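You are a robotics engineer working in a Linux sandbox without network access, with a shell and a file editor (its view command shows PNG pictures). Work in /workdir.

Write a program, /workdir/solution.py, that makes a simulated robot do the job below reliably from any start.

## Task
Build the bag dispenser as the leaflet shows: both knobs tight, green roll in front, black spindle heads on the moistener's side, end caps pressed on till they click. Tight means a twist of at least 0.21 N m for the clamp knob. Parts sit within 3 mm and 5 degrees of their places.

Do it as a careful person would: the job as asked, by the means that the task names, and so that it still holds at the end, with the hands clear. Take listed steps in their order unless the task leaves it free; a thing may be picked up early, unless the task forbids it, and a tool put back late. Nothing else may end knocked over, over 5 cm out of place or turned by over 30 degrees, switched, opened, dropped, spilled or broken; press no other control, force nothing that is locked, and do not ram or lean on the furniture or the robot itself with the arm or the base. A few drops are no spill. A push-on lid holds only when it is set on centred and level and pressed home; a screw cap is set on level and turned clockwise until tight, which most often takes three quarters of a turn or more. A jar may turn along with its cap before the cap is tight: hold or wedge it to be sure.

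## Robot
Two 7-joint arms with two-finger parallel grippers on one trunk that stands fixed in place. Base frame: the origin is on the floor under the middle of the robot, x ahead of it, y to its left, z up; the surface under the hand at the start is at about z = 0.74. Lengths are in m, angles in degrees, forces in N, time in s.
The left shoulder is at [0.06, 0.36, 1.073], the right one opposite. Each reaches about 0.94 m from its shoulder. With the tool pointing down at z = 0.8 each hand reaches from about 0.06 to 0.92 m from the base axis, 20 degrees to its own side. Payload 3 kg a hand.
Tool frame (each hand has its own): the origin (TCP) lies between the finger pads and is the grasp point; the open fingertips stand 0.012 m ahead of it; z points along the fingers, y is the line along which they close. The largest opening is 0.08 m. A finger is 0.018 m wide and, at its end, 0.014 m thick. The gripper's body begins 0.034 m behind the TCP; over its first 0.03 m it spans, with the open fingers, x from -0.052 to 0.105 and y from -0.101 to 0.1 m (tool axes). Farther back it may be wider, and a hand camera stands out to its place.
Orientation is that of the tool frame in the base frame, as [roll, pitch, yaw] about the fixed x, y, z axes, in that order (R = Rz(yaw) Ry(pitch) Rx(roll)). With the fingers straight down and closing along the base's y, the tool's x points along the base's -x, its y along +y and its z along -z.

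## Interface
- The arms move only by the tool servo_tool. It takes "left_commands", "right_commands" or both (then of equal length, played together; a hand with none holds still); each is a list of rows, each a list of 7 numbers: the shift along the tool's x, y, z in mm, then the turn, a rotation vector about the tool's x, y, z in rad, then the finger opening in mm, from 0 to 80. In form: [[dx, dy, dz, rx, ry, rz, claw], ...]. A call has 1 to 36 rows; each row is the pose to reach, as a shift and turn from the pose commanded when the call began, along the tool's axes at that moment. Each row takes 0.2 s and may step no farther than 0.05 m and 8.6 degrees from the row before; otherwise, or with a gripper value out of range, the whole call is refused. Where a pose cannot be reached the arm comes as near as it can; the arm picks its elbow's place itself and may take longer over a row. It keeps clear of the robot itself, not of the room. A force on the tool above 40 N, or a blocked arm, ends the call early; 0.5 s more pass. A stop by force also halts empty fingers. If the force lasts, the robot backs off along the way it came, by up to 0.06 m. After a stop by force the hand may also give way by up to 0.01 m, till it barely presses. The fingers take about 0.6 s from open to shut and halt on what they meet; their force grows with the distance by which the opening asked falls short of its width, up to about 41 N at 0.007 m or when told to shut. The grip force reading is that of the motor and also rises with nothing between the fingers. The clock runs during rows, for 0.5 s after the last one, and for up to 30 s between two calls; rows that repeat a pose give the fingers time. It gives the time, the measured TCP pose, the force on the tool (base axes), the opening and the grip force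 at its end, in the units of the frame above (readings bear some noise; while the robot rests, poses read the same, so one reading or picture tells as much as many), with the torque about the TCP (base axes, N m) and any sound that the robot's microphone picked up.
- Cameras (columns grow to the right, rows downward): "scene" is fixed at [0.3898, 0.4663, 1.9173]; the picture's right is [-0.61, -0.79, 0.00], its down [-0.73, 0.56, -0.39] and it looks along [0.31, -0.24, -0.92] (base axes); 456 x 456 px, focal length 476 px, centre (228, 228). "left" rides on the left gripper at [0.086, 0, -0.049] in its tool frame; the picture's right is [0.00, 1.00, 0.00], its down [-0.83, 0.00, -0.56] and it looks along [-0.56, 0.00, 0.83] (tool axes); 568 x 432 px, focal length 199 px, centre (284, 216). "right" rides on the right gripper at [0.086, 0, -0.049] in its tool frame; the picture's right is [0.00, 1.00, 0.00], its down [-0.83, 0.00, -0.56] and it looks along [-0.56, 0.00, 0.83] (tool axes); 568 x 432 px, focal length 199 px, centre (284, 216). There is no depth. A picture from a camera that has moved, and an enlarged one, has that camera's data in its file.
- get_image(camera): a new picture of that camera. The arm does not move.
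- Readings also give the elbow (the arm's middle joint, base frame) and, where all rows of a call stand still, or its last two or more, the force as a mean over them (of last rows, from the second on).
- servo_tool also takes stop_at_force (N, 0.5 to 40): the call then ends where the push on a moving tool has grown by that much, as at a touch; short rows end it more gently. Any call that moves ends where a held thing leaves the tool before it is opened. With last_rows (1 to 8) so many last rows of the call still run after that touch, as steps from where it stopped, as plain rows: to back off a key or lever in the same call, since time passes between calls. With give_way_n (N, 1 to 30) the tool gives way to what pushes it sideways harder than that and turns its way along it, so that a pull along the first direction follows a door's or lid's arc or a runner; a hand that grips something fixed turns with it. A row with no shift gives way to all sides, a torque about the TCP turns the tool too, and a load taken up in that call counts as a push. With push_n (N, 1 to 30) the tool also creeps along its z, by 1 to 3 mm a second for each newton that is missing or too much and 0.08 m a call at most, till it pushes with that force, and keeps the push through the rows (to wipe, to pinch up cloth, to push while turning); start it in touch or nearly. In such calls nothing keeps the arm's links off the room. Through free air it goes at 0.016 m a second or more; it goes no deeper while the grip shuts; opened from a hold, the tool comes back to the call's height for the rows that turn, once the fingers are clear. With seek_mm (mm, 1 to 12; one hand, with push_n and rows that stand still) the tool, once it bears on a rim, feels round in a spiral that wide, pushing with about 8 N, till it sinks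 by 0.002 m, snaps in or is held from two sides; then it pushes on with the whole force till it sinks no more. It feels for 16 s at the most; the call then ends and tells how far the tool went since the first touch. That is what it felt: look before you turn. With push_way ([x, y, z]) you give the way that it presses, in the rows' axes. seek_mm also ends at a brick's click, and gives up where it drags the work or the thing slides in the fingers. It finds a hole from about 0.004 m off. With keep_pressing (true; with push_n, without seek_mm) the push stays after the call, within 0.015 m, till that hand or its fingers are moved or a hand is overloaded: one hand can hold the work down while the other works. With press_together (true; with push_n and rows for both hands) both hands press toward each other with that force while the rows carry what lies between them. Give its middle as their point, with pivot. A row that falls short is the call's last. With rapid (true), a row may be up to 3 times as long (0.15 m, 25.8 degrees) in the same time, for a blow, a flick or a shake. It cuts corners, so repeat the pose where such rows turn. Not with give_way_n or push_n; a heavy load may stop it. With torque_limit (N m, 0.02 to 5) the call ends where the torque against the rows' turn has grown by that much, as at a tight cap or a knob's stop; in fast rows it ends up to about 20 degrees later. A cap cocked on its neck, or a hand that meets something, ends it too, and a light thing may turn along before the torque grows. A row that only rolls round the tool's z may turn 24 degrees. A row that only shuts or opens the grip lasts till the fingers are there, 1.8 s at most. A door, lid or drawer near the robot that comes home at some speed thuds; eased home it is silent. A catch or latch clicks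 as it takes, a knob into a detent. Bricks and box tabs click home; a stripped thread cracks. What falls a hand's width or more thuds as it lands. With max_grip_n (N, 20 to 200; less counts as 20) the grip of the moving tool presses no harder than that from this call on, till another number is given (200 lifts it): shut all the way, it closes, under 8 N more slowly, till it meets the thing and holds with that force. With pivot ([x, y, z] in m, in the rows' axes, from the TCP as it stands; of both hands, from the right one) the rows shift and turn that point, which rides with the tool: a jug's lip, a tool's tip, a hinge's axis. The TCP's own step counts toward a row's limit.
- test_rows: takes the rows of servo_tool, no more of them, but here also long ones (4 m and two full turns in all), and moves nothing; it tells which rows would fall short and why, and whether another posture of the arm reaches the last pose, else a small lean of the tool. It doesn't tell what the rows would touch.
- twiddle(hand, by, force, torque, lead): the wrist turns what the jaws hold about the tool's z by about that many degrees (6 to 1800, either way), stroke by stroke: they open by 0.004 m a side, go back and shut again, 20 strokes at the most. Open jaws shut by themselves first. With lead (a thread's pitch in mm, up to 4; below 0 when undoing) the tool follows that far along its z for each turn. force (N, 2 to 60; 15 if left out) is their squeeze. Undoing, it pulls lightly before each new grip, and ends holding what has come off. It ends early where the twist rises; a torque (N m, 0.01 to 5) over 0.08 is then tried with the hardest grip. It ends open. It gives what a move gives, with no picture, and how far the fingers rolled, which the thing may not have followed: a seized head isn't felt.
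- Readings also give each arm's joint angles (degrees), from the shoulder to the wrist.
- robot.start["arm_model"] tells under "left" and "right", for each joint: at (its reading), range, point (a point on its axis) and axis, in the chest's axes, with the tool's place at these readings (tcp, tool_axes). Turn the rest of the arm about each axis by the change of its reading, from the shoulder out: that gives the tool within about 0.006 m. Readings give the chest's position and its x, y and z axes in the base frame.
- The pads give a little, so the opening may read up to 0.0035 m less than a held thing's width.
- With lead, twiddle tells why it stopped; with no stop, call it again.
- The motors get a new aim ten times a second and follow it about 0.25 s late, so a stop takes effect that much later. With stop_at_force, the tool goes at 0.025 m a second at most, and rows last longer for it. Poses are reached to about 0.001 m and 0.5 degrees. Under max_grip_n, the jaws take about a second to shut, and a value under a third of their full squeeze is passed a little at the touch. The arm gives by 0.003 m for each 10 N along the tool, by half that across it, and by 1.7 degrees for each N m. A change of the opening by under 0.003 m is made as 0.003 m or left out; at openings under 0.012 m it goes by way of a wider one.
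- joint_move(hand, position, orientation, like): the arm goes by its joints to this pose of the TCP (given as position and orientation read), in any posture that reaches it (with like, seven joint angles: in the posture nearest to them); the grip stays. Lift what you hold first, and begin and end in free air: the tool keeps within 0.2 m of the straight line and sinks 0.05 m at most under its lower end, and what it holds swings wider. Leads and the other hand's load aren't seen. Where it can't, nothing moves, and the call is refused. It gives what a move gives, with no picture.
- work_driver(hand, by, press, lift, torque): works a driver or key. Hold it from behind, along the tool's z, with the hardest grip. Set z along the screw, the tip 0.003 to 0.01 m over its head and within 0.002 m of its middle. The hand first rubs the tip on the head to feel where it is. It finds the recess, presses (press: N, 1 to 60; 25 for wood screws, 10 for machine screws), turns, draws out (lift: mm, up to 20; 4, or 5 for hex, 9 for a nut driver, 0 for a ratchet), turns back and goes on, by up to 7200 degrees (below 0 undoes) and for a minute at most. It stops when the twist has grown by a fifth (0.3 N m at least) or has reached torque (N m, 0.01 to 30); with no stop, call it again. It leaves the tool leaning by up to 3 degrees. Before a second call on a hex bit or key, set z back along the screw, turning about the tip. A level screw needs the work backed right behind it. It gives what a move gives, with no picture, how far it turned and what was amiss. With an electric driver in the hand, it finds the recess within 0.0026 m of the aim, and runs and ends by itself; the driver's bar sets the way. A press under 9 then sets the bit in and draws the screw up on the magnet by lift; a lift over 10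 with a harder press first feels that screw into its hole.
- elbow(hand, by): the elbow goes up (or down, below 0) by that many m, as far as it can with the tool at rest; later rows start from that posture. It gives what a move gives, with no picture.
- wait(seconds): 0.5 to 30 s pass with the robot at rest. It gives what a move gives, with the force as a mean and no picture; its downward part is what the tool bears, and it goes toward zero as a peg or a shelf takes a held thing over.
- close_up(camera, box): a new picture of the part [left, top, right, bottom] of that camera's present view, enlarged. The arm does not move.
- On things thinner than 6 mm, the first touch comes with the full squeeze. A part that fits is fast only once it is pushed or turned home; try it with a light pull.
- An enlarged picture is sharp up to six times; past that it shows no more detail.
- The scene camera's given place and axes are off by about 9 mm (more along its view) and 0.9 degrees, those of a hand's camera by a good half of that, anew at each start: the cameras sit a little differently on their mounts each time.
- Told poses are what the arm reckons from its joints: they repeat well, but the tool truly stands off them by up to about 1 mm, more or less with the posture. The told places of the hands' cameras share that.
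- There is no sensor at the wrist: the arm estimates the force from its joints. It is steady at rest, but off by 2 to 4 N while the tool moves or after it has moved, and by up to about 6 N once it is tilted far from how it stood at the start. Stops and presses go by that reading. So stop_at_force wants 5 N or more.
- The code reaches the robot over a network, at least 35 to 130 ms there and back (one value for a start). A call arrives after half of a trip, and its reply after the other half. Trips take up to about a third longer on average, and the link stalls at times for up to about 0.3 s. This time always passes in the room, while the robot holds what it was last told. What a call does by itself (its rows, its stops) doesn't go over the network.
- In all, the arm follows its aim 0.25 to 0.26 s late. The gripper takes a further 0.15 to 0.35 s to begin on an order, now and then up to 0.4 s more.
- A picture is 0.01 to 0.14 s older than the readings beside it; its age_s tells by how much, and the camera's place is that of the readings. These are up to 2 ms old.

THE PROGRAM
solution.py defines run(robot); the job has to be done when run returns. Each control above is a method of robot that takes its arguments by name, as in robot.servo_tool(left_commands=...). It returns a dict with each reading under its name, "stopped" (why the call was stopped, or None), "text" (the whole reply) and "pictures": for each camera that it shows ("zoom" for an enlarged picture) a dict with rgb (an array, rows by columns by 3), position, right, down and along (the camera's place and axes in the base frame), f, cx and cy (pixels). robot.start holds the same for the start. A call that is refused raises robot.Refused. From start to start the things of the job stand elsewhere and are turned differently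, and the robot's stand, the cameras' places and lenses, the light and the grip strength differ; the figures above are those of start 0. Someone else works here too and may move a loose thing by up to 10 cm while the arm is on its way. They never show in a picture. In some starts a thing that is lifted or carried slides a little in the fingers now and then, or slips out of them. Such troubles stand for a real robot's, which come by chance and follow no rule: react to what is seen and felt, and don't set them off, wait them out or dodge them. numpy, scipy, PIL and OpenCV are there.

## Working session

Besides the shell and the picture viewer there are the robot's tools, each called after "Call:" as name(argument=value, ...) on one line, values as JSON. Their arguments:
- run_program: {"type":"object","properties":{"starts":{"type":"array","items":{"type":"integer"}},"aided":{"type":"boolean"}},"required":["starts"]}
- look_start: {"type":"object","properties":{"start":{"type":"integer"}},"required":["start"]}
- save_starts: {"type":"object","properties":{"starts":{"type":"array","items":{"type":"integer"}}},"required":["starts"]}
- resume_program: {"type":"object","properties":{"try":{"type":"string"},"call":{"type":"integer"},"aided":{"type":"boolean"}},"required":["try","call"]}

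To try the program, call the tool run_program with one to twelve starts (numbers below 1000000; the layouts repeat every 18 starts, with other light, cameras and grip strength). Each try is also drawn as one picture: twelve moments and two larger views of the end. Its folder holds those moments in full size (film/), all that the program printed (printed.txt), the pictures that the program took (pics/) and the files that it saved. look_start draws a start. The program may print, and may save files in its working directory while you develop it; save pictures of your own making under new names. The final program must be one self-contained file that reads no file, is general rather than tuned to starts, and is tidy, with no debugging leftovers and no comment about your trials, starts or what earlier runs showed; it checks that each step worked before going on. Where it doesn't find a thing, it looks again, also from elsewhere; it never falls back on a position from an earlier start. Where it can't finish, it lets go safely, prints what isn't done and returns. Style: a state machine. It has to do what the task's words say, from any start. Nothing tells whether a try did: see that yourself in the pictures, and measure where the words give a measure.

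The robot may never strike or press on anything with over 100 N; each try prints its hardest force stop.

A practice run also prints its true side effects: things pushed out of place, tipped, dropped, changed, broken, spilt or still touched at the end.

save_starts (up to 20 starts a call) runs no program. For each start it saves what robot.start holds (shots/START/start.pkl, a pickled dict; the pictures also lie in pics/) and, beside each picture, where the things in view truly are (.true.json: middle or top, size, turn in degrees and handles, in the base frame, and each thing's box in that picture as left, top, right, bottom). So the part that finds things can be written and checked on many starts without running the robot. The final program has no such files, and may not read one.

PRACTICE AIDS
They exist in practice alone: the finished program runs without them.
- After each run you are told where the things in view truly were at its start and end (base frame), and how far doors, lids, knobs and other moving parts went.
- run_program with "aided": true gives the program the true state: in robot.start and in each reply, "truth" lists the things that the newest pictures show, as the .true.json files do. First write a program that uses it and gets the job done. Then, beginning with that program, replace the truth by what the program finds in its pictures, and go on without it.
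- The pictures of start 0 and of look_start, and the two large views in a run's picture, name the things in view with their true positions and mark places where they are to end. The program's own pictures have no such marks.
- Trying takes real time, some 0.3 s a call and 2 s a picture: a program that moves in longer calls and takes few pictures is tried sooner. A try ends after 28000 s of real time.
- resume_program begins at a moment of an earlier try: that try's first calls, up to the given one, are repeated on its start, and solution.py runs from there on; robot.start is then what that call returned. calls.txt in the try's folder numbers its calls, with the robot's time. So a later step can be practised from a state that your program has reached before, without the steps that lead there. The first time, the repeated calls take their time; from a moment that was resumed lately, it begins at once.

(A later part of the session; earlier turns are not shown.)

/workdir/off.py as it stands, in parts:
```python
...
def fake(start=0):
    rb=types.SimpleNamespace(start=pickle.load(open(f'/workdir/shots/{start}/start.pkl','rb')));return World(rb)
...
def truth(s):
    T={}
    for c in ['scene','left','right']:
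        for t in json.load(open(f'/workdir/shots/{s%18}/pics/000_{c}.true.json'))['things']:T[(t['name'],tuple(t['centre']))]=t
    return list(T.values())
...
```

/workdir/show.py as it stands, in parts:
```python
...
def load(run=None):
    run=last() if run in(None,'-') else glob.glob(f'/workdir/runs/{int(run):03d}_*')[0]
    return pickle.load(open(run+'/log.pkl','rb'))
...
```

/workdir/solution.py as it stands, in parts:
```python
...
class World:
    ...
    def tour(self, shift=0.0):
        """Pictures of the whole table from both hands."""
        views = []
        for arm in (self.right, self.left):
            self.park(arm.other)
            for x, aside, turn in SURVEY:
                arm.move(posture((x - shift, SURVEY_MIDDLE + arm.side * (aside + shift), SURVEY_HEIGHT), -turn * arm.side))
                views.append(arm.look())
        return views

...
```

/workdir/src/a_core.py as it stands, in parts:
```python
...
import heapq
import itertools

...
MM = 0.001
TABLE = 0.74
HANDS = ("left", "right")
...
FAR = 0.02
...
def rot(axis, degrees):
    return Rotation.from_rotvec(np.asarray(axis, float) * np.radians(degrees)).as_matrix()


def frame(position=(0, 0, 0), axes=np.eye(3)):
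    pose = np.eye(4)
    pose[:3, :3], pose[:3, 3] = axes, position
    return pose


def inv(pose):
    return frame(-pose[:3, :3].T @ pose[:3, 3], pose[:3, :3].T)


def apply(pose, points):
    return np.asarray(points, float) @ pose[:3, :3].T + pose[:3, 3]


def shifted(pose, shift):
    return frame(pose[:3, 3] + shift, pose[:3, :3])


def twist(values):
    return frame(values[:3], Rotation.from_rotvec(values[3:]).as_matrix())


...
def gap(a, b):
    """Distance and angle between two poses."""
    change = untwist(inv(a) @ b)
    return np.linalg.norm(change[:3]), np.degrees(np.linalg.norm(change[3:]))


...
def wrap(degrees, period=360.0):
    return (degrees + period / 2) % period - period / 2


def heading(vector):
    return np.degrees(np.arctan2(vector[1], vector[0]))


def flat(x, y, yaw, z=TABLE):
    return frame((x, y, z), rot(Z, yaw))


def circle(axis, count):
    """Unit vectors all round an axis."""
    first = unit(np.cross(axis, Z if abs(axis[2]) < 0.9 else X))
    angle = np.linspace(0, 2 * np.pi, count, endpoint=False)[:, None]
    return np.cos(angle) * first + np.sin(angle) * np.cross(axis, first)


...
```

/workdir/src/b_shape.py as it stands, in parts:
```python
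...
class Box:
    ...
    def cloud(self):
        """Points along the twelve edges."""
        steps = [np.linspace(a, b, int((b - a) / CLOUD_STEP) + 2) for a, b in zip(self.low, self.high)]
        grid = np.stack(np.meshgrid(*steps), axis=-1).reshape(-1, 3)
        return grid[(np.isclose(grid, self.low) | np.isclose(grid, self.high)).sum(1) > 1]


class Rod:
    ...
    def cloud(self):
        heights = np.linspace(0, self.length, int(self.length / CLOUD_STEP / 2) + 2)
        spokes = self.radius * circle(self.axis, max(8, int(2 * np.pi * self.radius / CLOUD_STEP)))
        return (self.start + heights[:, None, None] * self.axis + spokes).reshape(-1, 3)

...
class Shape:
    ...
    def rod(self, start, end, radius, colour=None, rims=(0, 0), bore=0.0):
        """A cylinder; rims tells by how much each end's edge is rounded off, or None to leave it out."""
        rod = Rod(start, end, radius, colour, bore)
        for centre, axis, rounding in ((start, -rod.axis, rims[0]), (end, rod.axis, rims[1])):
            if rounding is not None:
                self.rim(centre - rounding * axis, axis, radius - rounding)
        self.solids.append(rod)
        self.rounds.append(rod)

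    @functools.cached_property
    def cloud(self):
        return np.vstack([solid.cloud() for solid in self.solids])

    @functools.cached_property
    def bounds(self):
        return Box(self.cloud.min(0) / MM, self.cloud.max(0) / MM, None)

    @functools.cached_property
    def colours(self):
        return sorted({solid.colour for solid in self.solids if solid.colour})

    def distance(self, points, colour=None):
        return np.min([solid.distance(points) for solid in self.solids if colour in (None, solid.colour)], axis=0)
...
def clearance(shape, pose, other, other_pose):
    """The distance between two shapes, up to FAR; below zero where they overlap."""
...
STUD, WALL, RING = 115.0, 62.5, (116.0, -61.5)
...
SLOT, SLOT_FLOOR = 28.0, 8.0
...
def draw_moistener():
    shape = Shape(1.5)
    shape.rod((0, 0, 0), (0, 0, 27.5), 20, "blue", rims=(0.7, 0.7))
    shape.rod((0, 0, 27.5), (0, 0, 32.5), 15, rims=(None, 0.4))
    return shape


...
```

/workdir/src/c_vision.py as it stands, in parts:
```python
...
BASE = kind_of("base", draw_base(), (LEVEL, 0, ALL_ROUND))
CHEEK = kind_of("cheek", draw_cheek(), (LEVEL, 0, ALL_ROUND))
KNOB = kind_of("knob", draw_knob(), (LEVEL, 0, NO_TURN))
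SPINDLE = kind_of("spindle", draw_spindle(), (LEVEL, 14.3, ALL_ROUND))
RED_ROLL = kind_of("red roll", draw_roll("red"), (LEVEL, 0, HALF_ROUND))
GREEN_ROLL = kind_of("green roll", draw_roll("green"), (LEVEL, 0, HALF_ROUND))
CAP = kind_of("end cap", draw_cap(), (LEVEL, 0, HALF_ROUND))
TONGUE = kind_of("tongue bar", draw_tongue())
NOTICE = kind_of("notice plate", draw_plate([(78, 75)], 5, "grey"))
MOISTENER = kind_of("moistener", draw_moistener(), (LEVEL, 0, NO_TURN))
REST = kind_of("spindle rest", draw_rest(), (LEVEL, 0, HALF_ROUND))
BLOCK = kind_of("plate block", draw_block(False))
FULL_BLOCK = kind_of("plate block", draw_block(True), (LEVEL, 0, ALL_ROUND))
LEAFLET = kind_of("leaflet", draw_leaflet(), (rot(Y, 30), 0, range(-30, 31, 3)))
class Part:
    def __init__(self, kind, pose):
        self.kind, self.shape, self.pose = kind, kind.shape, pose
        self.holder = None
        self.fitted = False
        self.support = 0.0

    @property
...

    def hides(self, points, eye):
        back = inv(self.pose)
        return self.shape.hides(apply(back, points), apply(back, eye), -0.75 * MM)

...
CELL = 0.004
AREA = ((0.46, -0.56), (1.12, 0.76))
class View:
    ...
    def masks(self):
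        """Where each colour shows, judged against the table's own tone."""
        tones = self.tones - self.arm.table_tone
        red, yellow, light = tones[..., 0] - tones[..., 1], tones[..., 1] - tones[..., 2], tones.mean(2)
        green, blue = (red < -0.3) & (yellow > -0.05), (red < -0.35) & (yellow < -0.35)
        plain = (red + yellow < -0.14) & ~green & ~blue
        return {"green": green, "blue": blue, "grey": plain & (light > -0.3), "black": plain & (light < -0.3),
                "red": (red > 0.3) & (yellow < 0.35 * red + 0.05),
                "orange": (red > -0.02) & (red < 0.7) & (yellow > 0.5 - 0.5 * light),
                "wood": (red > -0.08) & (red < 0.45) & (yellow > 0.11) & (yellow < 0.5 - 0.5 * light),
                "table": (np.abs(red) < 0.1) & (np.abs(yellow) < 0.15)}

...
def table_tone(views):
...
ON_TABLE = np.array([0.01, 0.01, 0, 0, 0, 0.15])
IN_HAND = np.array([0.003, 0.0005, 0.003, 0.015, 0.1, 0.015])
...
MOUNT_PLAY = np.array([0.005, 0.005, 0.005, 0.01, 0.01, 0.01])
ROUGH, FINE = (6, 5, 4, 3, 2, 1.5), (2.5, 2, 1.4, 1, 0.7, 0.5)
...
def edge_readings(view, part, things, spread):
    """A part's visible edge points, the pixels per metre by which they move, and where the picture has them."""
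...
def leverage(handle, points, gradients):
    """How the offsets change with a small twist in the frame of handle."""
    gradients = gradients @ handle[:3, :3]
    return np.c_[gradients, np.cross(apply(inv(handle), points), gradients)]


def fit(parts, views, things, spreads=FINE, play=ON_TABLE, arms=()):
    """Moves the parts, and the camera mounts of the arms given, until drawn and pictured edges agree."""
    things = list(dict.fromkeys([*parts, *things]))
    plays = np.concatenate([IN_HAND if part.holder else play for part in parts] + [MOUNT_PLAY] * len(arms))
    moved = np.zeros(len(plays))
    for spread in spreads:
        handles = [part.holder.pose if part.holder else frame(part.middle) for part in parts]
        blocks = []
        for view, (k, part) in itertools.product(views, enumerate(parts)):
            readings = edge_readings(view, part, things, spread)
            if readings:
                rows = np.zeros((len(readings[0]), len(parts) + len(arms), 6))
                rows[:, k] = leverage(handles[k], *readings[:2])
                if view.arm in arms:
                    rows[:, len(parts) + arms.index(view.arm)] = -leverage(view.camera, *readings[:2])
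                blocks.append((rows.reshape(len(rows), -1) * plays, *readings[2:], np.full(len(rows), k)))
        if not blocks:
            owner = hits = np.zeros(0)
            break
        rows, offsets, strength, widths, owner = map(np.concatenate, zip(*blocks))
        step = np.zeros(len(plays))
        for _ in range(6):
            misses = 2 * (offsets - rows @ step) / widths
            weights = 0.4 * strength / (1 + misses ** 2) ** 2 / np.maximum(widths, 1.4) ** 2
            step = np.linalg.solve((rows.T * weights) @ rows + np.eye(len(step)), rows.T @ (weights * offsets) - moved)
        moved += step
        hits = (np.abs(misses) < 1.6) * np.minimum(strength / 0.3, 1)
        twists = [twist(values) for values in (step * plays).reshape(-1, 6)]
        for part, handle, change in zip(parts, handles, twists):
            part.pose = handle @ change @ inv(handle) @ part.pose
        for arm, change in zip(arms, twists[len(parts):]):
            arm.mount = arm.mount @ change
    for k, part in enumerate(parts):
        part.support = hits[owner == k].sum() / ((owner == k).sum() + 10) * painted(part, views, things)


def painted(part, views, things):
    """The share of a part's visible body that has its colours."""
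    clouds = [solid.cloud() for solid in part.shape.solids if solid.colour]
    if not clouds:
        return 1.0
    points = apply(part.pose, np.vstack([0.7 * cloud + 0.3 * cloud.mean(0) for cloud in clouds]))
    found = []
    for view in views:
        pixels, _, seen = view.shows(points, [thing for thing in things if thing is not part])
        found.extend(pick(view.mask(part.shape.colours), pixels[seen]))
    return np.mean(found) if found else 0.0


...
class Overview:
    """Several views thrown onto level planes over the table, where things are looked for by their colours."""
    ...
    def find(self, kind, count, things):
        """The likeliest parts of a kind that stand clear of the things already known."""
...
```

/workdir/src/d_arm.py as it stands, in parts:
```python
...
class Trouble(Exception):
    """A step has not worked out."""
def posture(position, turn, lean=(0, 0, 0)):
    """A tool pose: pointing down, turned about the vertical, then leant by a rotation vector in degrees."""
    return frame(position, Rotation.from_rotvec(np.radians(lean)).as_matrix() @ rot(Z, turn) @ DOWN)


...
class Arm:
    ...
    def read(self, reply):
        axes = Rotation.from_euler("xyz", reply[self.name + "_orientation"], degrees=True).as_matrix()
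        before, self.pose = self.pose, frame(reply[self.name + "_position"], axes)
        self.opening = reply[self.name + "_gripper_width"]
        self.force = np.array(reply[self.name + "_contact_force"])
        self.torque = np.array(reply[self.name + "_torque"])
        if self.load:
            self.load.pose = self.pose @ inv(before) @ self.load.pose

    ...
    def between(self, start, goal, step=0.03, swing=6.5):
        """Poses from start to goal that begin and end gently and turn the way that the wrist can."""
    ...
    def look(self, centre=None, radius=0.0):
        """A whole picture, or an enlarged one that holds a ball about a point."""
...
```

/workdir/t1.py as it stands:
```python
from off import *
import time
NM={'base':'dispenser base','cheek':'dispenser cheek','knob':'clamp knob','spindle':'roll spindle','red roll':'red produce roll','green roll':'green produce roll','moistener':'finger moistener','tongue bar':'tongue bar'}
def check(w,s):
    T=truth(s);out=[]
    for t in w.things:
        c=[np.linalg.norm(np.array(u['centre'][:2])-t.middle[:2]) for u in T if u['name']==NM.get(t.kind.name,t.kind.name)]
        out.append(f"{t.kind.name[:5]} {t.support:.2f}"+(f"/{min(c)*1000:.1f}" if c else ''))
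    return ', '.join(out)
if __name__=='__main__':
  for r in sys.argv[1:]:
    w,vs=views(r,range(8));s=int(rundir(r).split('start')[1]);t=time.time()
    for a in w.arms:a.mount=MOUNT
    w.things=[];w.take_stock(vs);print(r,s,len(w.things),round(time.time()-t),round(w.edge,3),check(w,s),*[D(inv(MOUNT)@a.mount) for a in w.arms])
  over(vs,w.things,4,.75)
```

View /workdir/tmp/a.png

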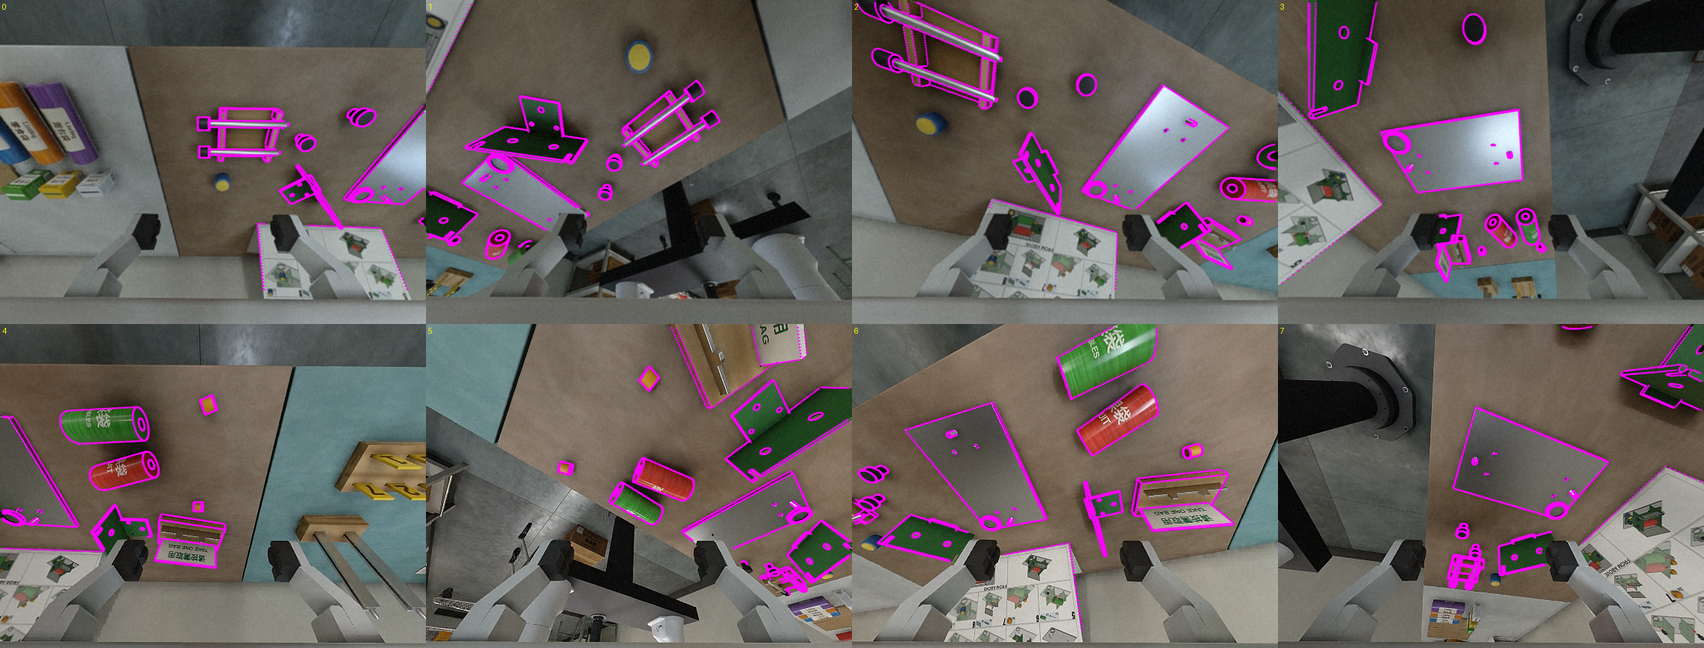

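```bash
cd /workdir; python3 - <<'E'
s=open('src/b_shape.py').read()
s=s.replace("shape.rod((0, 0, 27.5), (0, 0, 32.5), 15, rims=(None, 0.4))",'shape.rod((0, 0, 27.5), (0, 0, 32.5), 15, "yellow", rims=(None, 0.4))')
s=s.replace('''    @functools.cached_property
    def colours(self):''','''    @functools.cached_property
    def radius(self):
        return np.linalg.norm(self.bounds.high - self.bounds.low) / 2

    @functools.cached_property
    def colours(self):''')
open('src/b_shape.py','w').write(s)
s=open('src/c_vision.py').read()
s=s.replace('(red < -0.3) & (yellow > -0.05), (red < -0.35) & (yellow < -0.35)','(red < -0.3) & (yellow > -0.05), (red < -0.3) & (yellow < -0.33)')
s=s.replace('''                "table":''','''                "yellow": (red > -0.25) & (red < 0.1) & (yellow > 0.3) & (light > -0.2),
                "table":''')
# riders
s=s.replace("        self.fitted = False\n        self.support = 0.0\n","        self.riders = []\n        self.support = 0.0\n")
s=s.replace('''    def hides(self, points, eye):
        back''','''    def move_to(self, pose):
        """Takes along the parts that sit on this one."""
        for rider in self.riders:
            rider.pose = pose @ inv(self.pose) @ rider.pose
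        self.pose = pose

    def hides(self, points, eye):
        back''')
i=s.index("def fit(parts");j=s.index("def painted")
s=s[:i]+'''def fit(parts, views, things, spreads=FINE, play=ON_TABLE, arms=()):
    """Moves the parts, and the camera mounts of the arms given, until drawn and pictured edges agree."""
    members = [(k, member) for k, part in enumerate(parts) for member in (part, *part.riders)]
    things = list(dict.fromkeys([member for _, member in members] + list(things)))
    plays = np.concatenate([IN_HAND if part.holder else play for part in parts] + [MOUNT_PLAY] * len(arms))
    moved, owners, hits = np.zeros(len(plays)), np.zeros(0), np.zeros(0)
    for spread in spreads:
        handles = [part.holder.pose if part.holder else frame(part.middle) for part in parts]
        blocks = []
        for view, (number, (k, member)) in itertools.product(views, enumerate(members)):
            readings = edge_readings(view, member, things, spread)
            if readings:
                rows = np.zeros((len(readings[0]), len(parts) + len(arms), 6))
                rows[:, k] = leverage(handles[k], *readings[:2])
                if view.arm in arms:
                    rows[:, len(parts) + arms.index(view.arm)] = -leverage(view.camera, *readings[:2])
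                blocks.append((rows.reshape(len(rows), -1) * plays, *readings[2:], np.full(len(rows), number)))
        if not blocks:
            break
        rows, offsets, strength, widths, owners = map(np.concatenate, zip(*blocks))
        step = np.zeros(len(plays))
        for _ in range(6):
            misses = 2 * (offsets - rows @ step) / widths
            weights = 0.4 * strength / (1 + misses ** 2) ** 2 / np.maximum(widths, 1.4) ** 2
            step = np.linalg.solve((rows.T * weights) @ rows + np.eye(len(step)), rows.T @ (weights * offsets) - moved)
        moved += step
        hits = (np.abs(misses) < 1.6) * np.minimum(strength / 0.3, 1)
        twists = [twist(values) for values in (step * plays).reshape(-1, 6)]
        for part, handle, change in zip(parts, handles, twists):
            part.move_to(handle @ change @ inv(handle) @ part.pose)
        for arm, change in zip(arms, twists[len(parts):]):
            arm.mount = arm.mount @ change
    for number, (_, member) in enumerate(members):
        own = owners == number
        member.support = hits[own].sum() / (own.sum() + 10) * painted(member, views, things)


'''+s[j:]
open('src/c_vision.py','w').write(s)
s=open('src/d_arm.py').read()
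s=s.replace("self.load.pose = self.pose @ inv(before) @ self.load.pose","self.load.move_to(self.pose @ inv(before) @ self.load.pose)")
open('src/d_arm.py','w').write(s)
E
cat > src/e_world.py <<'E'


# ---------------------------------------------------------------- the table and what stands on it

STOCK = ((BASE, 1), (LEAFLET, 1), (FULL_BLOCK, 1), (REST, 1), (CHEEK, 2), (RED_ROLL, 1), (GREEN_ROLL, 1),
         (MOISTENER, 1), (SPINDLE, 2), (KNOB, 2), (CAP, 2))
SURVEY = ((0.66, 0.46, 0), (0.74, 0.38, 140), (0.72, 0.20, 20), (0.66, 0.06, 75))
SURVEY_MIDDLE, SURVEY_HEIGHT = 0.1, 0.98
SURE = 0.3


class World:
    """What is known of the things on the table, and how the hands get about between them."""

    def __init__(self, robot):
        self.left, self.right = self.arms = [Arm(robot, name) for name in HANDS]
        self.left.other, self.right.other = self.right, self.left
        self.things = []
        self.base = self.edge = None

    def all_of(self, kind):
        return [thing for thing in self.things if thing.kind is kind]

    def loose(self, kind):
        return [thing for thing in self.all_of(kind) if thing not in self.base.riders]

    def tour(self, shift=0.0):
        """Pictures of the whole table from both hands."""
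        views = []
        for arm in (self.right, self.left):
            self.park(arm.other)
            for x, aside, turn in SURVEY:
                place = (x - shift, SURVEY_MIDDLE + arm.side * (aside + shift), SURVEY_HEIGHT)
                self.travel(arm, posture(place, -turn * arm.side))
                views.append(arm.look())
        return views

    def take_stock(self, views):
        """Finds every thing and the true places of the cameras; gives the kinds that were not all found."""
        for arm in self.arms:
            arm.table_tone = table_tone([view for view in views if view.arm is arm])
        fit(Overview(views).find(BASE, 1, []), views, [], (8, 6, 5, 4, 3, 2, 2), arms=self.arms)
        overview = Overview(views)
        self.edge, self.things = overview.edge, []
        for kind, count in STOCK:
            self.things += overview.find(kind, count, self.things)
        missing = [kind for kind, count in STOCK if len(self.all_of(kind)) < count]
        if not missing:
            parts = [thing for thing in self.things if thing.kind is not LEAFLET]
            fit(parts, views, self.things, (3, 2, 1.5, 1.5), arms=self.arms)
            self.base = self.all_of(BASE)[0]
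            self.unpack(self.all_of(FULL_BLOCK)[0])
        return missing

    def unpack(self, full):
        block = Part(BLOCK, full.pose)
        block.riders = [Part(kind, full.pose @ drawn(0, side * SLOT, SLOT_FLOOR)) for kind, side in ((NOTICE, 1), (TONGUE, -1))]
        self.things = [thing for thing in self.things if thing is not full] + [block] + block.riders

    def distance(self, shape, pose, skip=()):
        """How far a shape at a pose keeps from every thing, up to FAR."""
        middle = apply(pose, (shape.bounds.low + shape.bounds.high) / 2)
        return min([clearance(shape, pose, thing.shape, thing.pose) for thing in self.things if thing not in skip
                    and np.linalg.norm(thing.middle - middle) < shape.radius + thing.shape.radius + FAR], default=FAR)

    def room(self, arm, tool, opening, skip=()):
        """How far a hand at a pose keeps from the things and the table."""
        hand = arm.hand(opening)
        return min(self.distance(hand, tool, skip), apply(tool, hand.cloud)[:, 2].min() - TABLE + 2 * MM)

    def room_laden(self, arm, tool):
        room = self.room(arm, tool, max(arm.opening, arm.claw * MM), [arm.load])
        if arm.load:
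            pose = tool @ inv(arm.pose) @ arm.load.pose
            height = apply(pose, arm.load.shape.cloud)[:, 2].min() - TABLE
            room = min(room, height, self.distance(arm.load.shape, pose, [arm.load]))
        return room

    def travel(self, arm, goal, claw=None):
        """Takes a hand and its load to a pose, as high over the things between as it has to be."""
        arm.claw = arm.claw if claw is None else min(claw, 80.0)
        ends = arm.pose, goal
        wanted = [min(0.012, self.room_laden(arm, end) - 1 * MM) for end in ends]
        for height in max(end[2, 3] for end in ends) + np.arange(0, 0.2, 0.02):
            up, over = (shifted(end, (height - end[2, 3]) * Z) for end in ends)
            crossing = arm.between(up, over, 0.015, 6)
            needs = [min(0.012, *(room + np.linalg.norm(pose[:3, 3] - end[:3, 3]) / 4 for room, end in zip(wanted, ends)))
                     for pose in crossing]
            if all(self.room_laden(arm, pose) >= need for pose, need in zip(crossing, needs)):
                break
        arm.move(*[pose for pose, end in ((up, arm.pose), (over, goal)) if gap(pose, end)[0] > 2 * MM], goal)

    def park(self, arm):
        goal = posture((0.48, 0.52 * arm.side, 1.03), 0)
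        if gap(arm.pose, goal)[0] > 0.02:
            self.travel(arm, goal)

    def visit(self, arm, goal, claw=None):
        """Travels, once the other hand is out of the way."""
        nearest = min(arm.side * (pose[1, 3] - arm.other.pose[1, 3]) for pose in (arm.pose, goal))
        if nearest < 0.36 and not arm.other.load:
            self.park(arm.other)
        self.travel(arm, goal, claw)

    def measure(self, arm, part, spreads=ROUGH[2:] + FINE[2:], play=ON_TABLE):
        """Looks closely at a part from where the hand is; tells whether it is there."""
        before = part.pose
        fit([part], [arm.look(part.middle, 1.1 * part.shape.radius + 0.008)], self.things, spreads, play)
        if part.support < SURE:
            part.move_to(before)
        return part.support >= SURE
E
cat > src/f_base.py <<'E'


# ---------------------------------------------------------------- turning the base to face the robot

FACING, STEP_TURN, STEP_LENGTH, AXLE = -90.0, 5.0, 0.015, 0.145
BEST_PLACE = np.array([0.665, 0.04])
FIXTURES = (LEAFLET, REST, BLOCK, NOTICE, TONGUE, SPINDLE)
Step = collections.namedtuple("Step", "x y turns stud move")


def footprints(things):
    """For each cell of the table, the distance to the nearest of the things."""
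    free = np.ones(np.ceil(np.diff(AREA, axis=0)[0] / CELL).astype(int) + (60, 0), np.uint8)
    for thing in things:
        for solid in thing.shape.solids:
            cells = np.round((apply(thing.pose, solid.cloud())[:, :2] - AREA[0]) / CELL).astype(np.int32)
            cv2.fillConvexPoly(free, cv2.convexHull(cells[:, ::-1].copy()), 0)
    return cv2.distanceTransform(free, cv2.DIST_L2, 5) * CELL


class Route:
    """A way for the base to a place where both hands can work on it with its front toward the robot.

    A hand lifts one stud a little; the base then trails on its far edge like a cart on its axle.
    """

    def __init__(self, world):
        self.world, self.yaw = world, heading(world.base.pose[:3, 0])
        others = [thing for thing in world.things if thing is not world.base]
        self.fixed = footprints([thing for thing in others if thing.kind in FIXTURES])
        self.movable = footprints([thing for thing in others if thing.kind not in FIXTURES])
        self.plate = np.stack(np.meshgrid(np.linspace(-0.142, 0.142, 21), np.linspace(-0.088, 0.088, 13), [0]), -1).reshape(-1, 3)
        self.offsets = functools.cache(self.offsets)

    def offsets(self, turns):
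        cells = np.round(self.plate @ rot(Z, self.yaw + turns * STEP_TURN).T / CELL).astype(int)
        return cells[:, 0] * self.fixed.shape[1] + cells[:, 1]

    def pose(self, step):
        return flat(step.x, step.y, self.yaw + step.turns * STEP_TURN)

    def rooms(self, step):
        row, column = round((step.x - AREA[0][0]) / CELL), round((step.y - AREA[0][1]) / CELL)
        cells = self.offsets(step.turns) + row * self.fixed.shape[1] + column
        return self.fixed.take(cells, mode="clip").min(), self.movable.take(cells, mode="clip").min()

    def askew(self, step):
        return abs(wrap(self.yaw + step.turns * STEP_TURN - FACING))

    def will_do(self, step, slack=0.0):
        """Facing the robot, well on the table, and with its back within the left hand's reach."""
        return (self.askew(step) < 3 + 300 * slack and step.x > self.world.edge + 0.095 - slack and step.y < 0.14 + slack
                and math.hypot(step.x + 0.012, 0.36 - step.y) < 0.775 + slack)

    def following(self, step):
        yaw = math.radians(self.yaw + step.turns * STEP_TURN)
        for stud, move in itertools.product((1, -1), ((1, 0), (-1, 0), (0, 1), (0, -1))):
            ahead = STEP_LENGTH * move[0] - stud * AXLE
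            axle = step.x + ahead * math.cos(yaw), step.y + ahead * math.sin(yaw)
            after = yaw + math.radians(STEP_TURN) * move[1]
            cos, sin = stud * math.cos(after), stud * math.sin(after)
            x, y = axle[0] + AXLE * cos, axle[1] + AXLE * sin
            on_table = min(x - 0.035, axle[0] - 0.088 * abs(sin) - 0.006) > self.world.edge and abs(y) < 0.3
            if on_table and math.hypot(x + STUD * MM * cos - 0.06, abs(y + STUD * MM * sin) - 0.36) < 0.78:
                yield Step(x, y, step.turns + move[1], stud, move)

    def plan(self, stud=0):
        """The steps from where the base is; none if it may stay. Loose parts may lie in their way."""
        start = Step(*self.world.base.pose[:2, 3], 0, stud, None)
        if self.will_do(start, 0.006):
            return []
        margins = np.minimum(0.012, np.array(self.rooms(start)) - CELL / 2)
        queue, seen, order = [(0.0, 0, 0.0, (start,), False)], set(), itertools.count(1)
        while queue:
            _, _, cost, steps, arrived = heapq.heappop(queue)
            last = steps[-1]
            key = round(last.x / 0.008), round(last.y / 0.008), last.turns, last.stud
            if arrived:
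                return list(steps[1:])
            if key in seen or abs(last.turns) * STEP_TURN > 280:
                continue
            seen.add(key)
            if self.will_do(last):
                total = cost + 3 * math.hypot(last.x - BEST_PLACE[0], 0.6 * (last.y - BEST_PLACE[1]))
                heapq.heappush(queue, (total, next(order), total, steps, True))
            for step in self.following(last):
                fixed, movable = self.rooms(step)
                if fixed >= margins[0]:
                    tightness = 1 + 100 * max(0.0, 0.03 - min(fixed, movable))
                    total = (cost + (0.022 if step.move[1] else 0.015) * tightness + 0.12 * (movable < margins[1])
                             + 0.4 * (step.stud != last.stud) + 0.03 * (step.move != last.move))
                    heapq.heappush(queue, (total + 0.008 * self.askew(step), next(order), total, steps + (step,), False))
        raise Trouble("there is no way to turn the base toward the robot")

    def in_the_way(self, steps):
        base = self.world.base
        return [thing for thing in self.world.things if thing is not base and thing.kind not in FIXTURES
                and min(clearance(base.shape, self.pose(step), thing.shape, thing.pose) for step in steps)
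                < min(0.006, clearance(base.shape, base.pose, thing.shape, thing.pose) - 3 * MM)]
E
sed -i 's/^import itertools/import itertools\nimport math/' src/a_core.py
python3 - <<'E'
s=open('/workdir/src/a_core.py').read()
s=s.replace('''def circle(axis''','''def drawn(x, y, z, yaw=0.0):
    """A pose given in the millimetres of a drawing."""
    return flat(x * MM, y * MM, yaw, z * MM)


def circle(axis''')
open('/workdir/src/a_core.py','w').write(s)
E
cat >> off.py <<'E'
def true_world(s):
    w=fake(s%18);w.edge=.555
    for t in truth(s):
        n,c,y=t['name'],t['centre'],t['yaw'];F=flat(c[0],c[1],y)
        k={'dispenser base':(BASE,drawn(0,0,0)),'dispenser cheek':(CHEEK,drawn(-28.5,0,0)),'clamp knob':(KNOB,drawn(0,0,0)),'roll spindle':(SPINDLE,drawn(0,-63,26,90) if np.cos(np.radians(y))>0 else drawn(0,63,26,-90)),
           'red produce roll':(RED_ROLL,drawn(0,0,25.8,90)),'green produce roll':(GREEN_ROLL,drawn(0,0,25.8,90)),'finger moistener':(MOISTENER,drawn(0,0,0)),'end cap':(CAP,drawn(0,0,11.2,90)),
           'spindle rest':(REST,drawn(0,0,0)),'tongue bar':(FULL_BLOCK,drawn(0,28,0))}.get(n)
        if k:w.things.append(Part(k[0],F@k[1]))
    w.things.append(Part(LEAFLET,flat(.96,-.05,0)@LEAFLET.rests[0][0]))
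    w.base=w.all_of(BASE)[0]
    if w.all_of(FULL_BLOCK):w.unpack(w.all_of(FULL_BLOCK)[0])
    return w
E
cat > t2.py <<'E'
from off import *
import time
for s in range(18):
    w=true_world(s);t=time.time();r=Route(w)
    try:p=r.plan()
    except Trouble as e:print(s,e,round(time.time()-t,1));continue
    seq=[(k,len(list(g))) for k,g in itertools.groupby(p,lambda q:(q.stud,q.move))]
    print(s,np.round(w.base.pose[:2,3],2),round(r.yaw),len(w.things),' '.join(f"{'+-'[k[0]<0]}{dict(zip(((1,0),(-1,0),(0,1),(0,-1)),'FBLR'))[k[1]]}{n}" for k,n in seq),p and np.round(p[-1][:2],3),p and [x.kind.name for x in r.in_the_way(p)],round(time.time()-t,1))
E
python3 t2.py; python3 t1.py 11
```

```text
0 [0.76 0.11] -5 17 -F1 -L3 -B12 -R10 -F5 -R4 +R6 [0.65 0.12] [] 1.0
1 [0.7  0.08] 57 17 -R1 -B7 -R4 -F1 -R3 -F1 -R6 -F7 -L7 -B8 -R11 -F6 -L6 -B3 -R2 -B2 -R5 -F2 -R3 -F3 -R2 +R5 [0.66 0.09] [] 3.5
2 [0.77 0.16] 156 17 +F10 +L11 +B7 +L3 -L9 -F2 [0.66 0.12] [] 0.7
3 [0.77 0.06] 55 17 -B4 -R4 -B5 -R12 -F11 -L7 -B10 -R13 -F3 -R2 +R5 [0.66 0.07] [] 3.1
4 [0.76 0.09] 148 17 +F11 +L12 +B6 +L3 +B3 +L1 -L8 [0.66 0.11] [] 0.7
5 [ 0.75 -0.1 ] -1 17 -B9 -R5 -F3 -R7 +R6 [ 0.66 -0.01] [] 0.4
6 [0.7  0.05] -121 17 +L2 -L4 [0.67 0.05] [] 0.0
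7 [0.73 0.12] -99 17 -L2 [0.71 0.12] [] 0.0
8 [0.78 0.03] 161 17 +F10 +R2 +F3 +L11 +F1 +L2 +B6 +L2 +B1 +L2 -L3 -B1 -L3 +L1 [0.67 0.03] [] 1.2
9 [0.79 0.14] 142 17 +F4 +L2 +F9 +L11 +B9 +L5 -L8 [0.68 0.13] [] 1.1
10 [0.8  0.04] -17 17 -B1 -L4 -B9 -L1 -B3 -R10 -F6 -R4 +R6 [0.67 0.04] ['red roll'] 1.7
11 [0.72 0.09] -107 17 -L3 [0.69 0.1 ] [] 0.0
12 [0.79 0.09] -115 17 -L5 -B1 [0.72 0.12] [] 0.0
13 [0.74 0.16] 37 17 -B9 -R12 -F8 -L3 -B8 -R4 -F7 -R5 +R7 +F2 [0.66 0.14] [] 1.5
14 [0.8  0.01] 95 17 +L3 +F5 +L3 +B7 +R2 +F6 +L6 +F7 +L2 +B1 +L4 +B10 +R3 +F10 +L6 +B8 +R4 +F8 +L6 +B4 +R4 +F4 +L5 +B7 +L6 -L7 [0.67 0.04] [] 8.1
15 [0.76 0.07] -179 17 +F6 +R4 +F5 +L9 +B3 +L8 -L5 [ 0.67 -0.  ] ['cheek'] 2.2
16 [0.79 0.03] -10 17 -B12 -R4 -F3 -R6 +R6 [0.65 0.12] ['red roll'] 0.9
17 [0.72 0.03] -12 17 -L2 -B8 -R15 +R3 [0.67 0.14] ['cheek', 'red roll'] 2.2
11 0 17 17 0.552 base 0.65/0.7, leafl 0.74, spind 0.53/0.7, cheek 0.72/0.8, cheek 0.68/0.2, red r 0.77/0.4, green 0.81/0.5, moist 0.45/0.3, spind 0.50/1.1, spind 0.48/0.7, knob 0.71/0.3, knob 0.68/0.6, end c 0.81/0.4, end c 0.64/0.7, plate 0.00, notic 0.00/0.7, tongu 0.00/0.6 [ 2.99 -1.92  1.81] [ 0.01  0.13 -0.39] [-1.68 -4.66 -7.63] [-0.15 -0.08 -0.47]
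```

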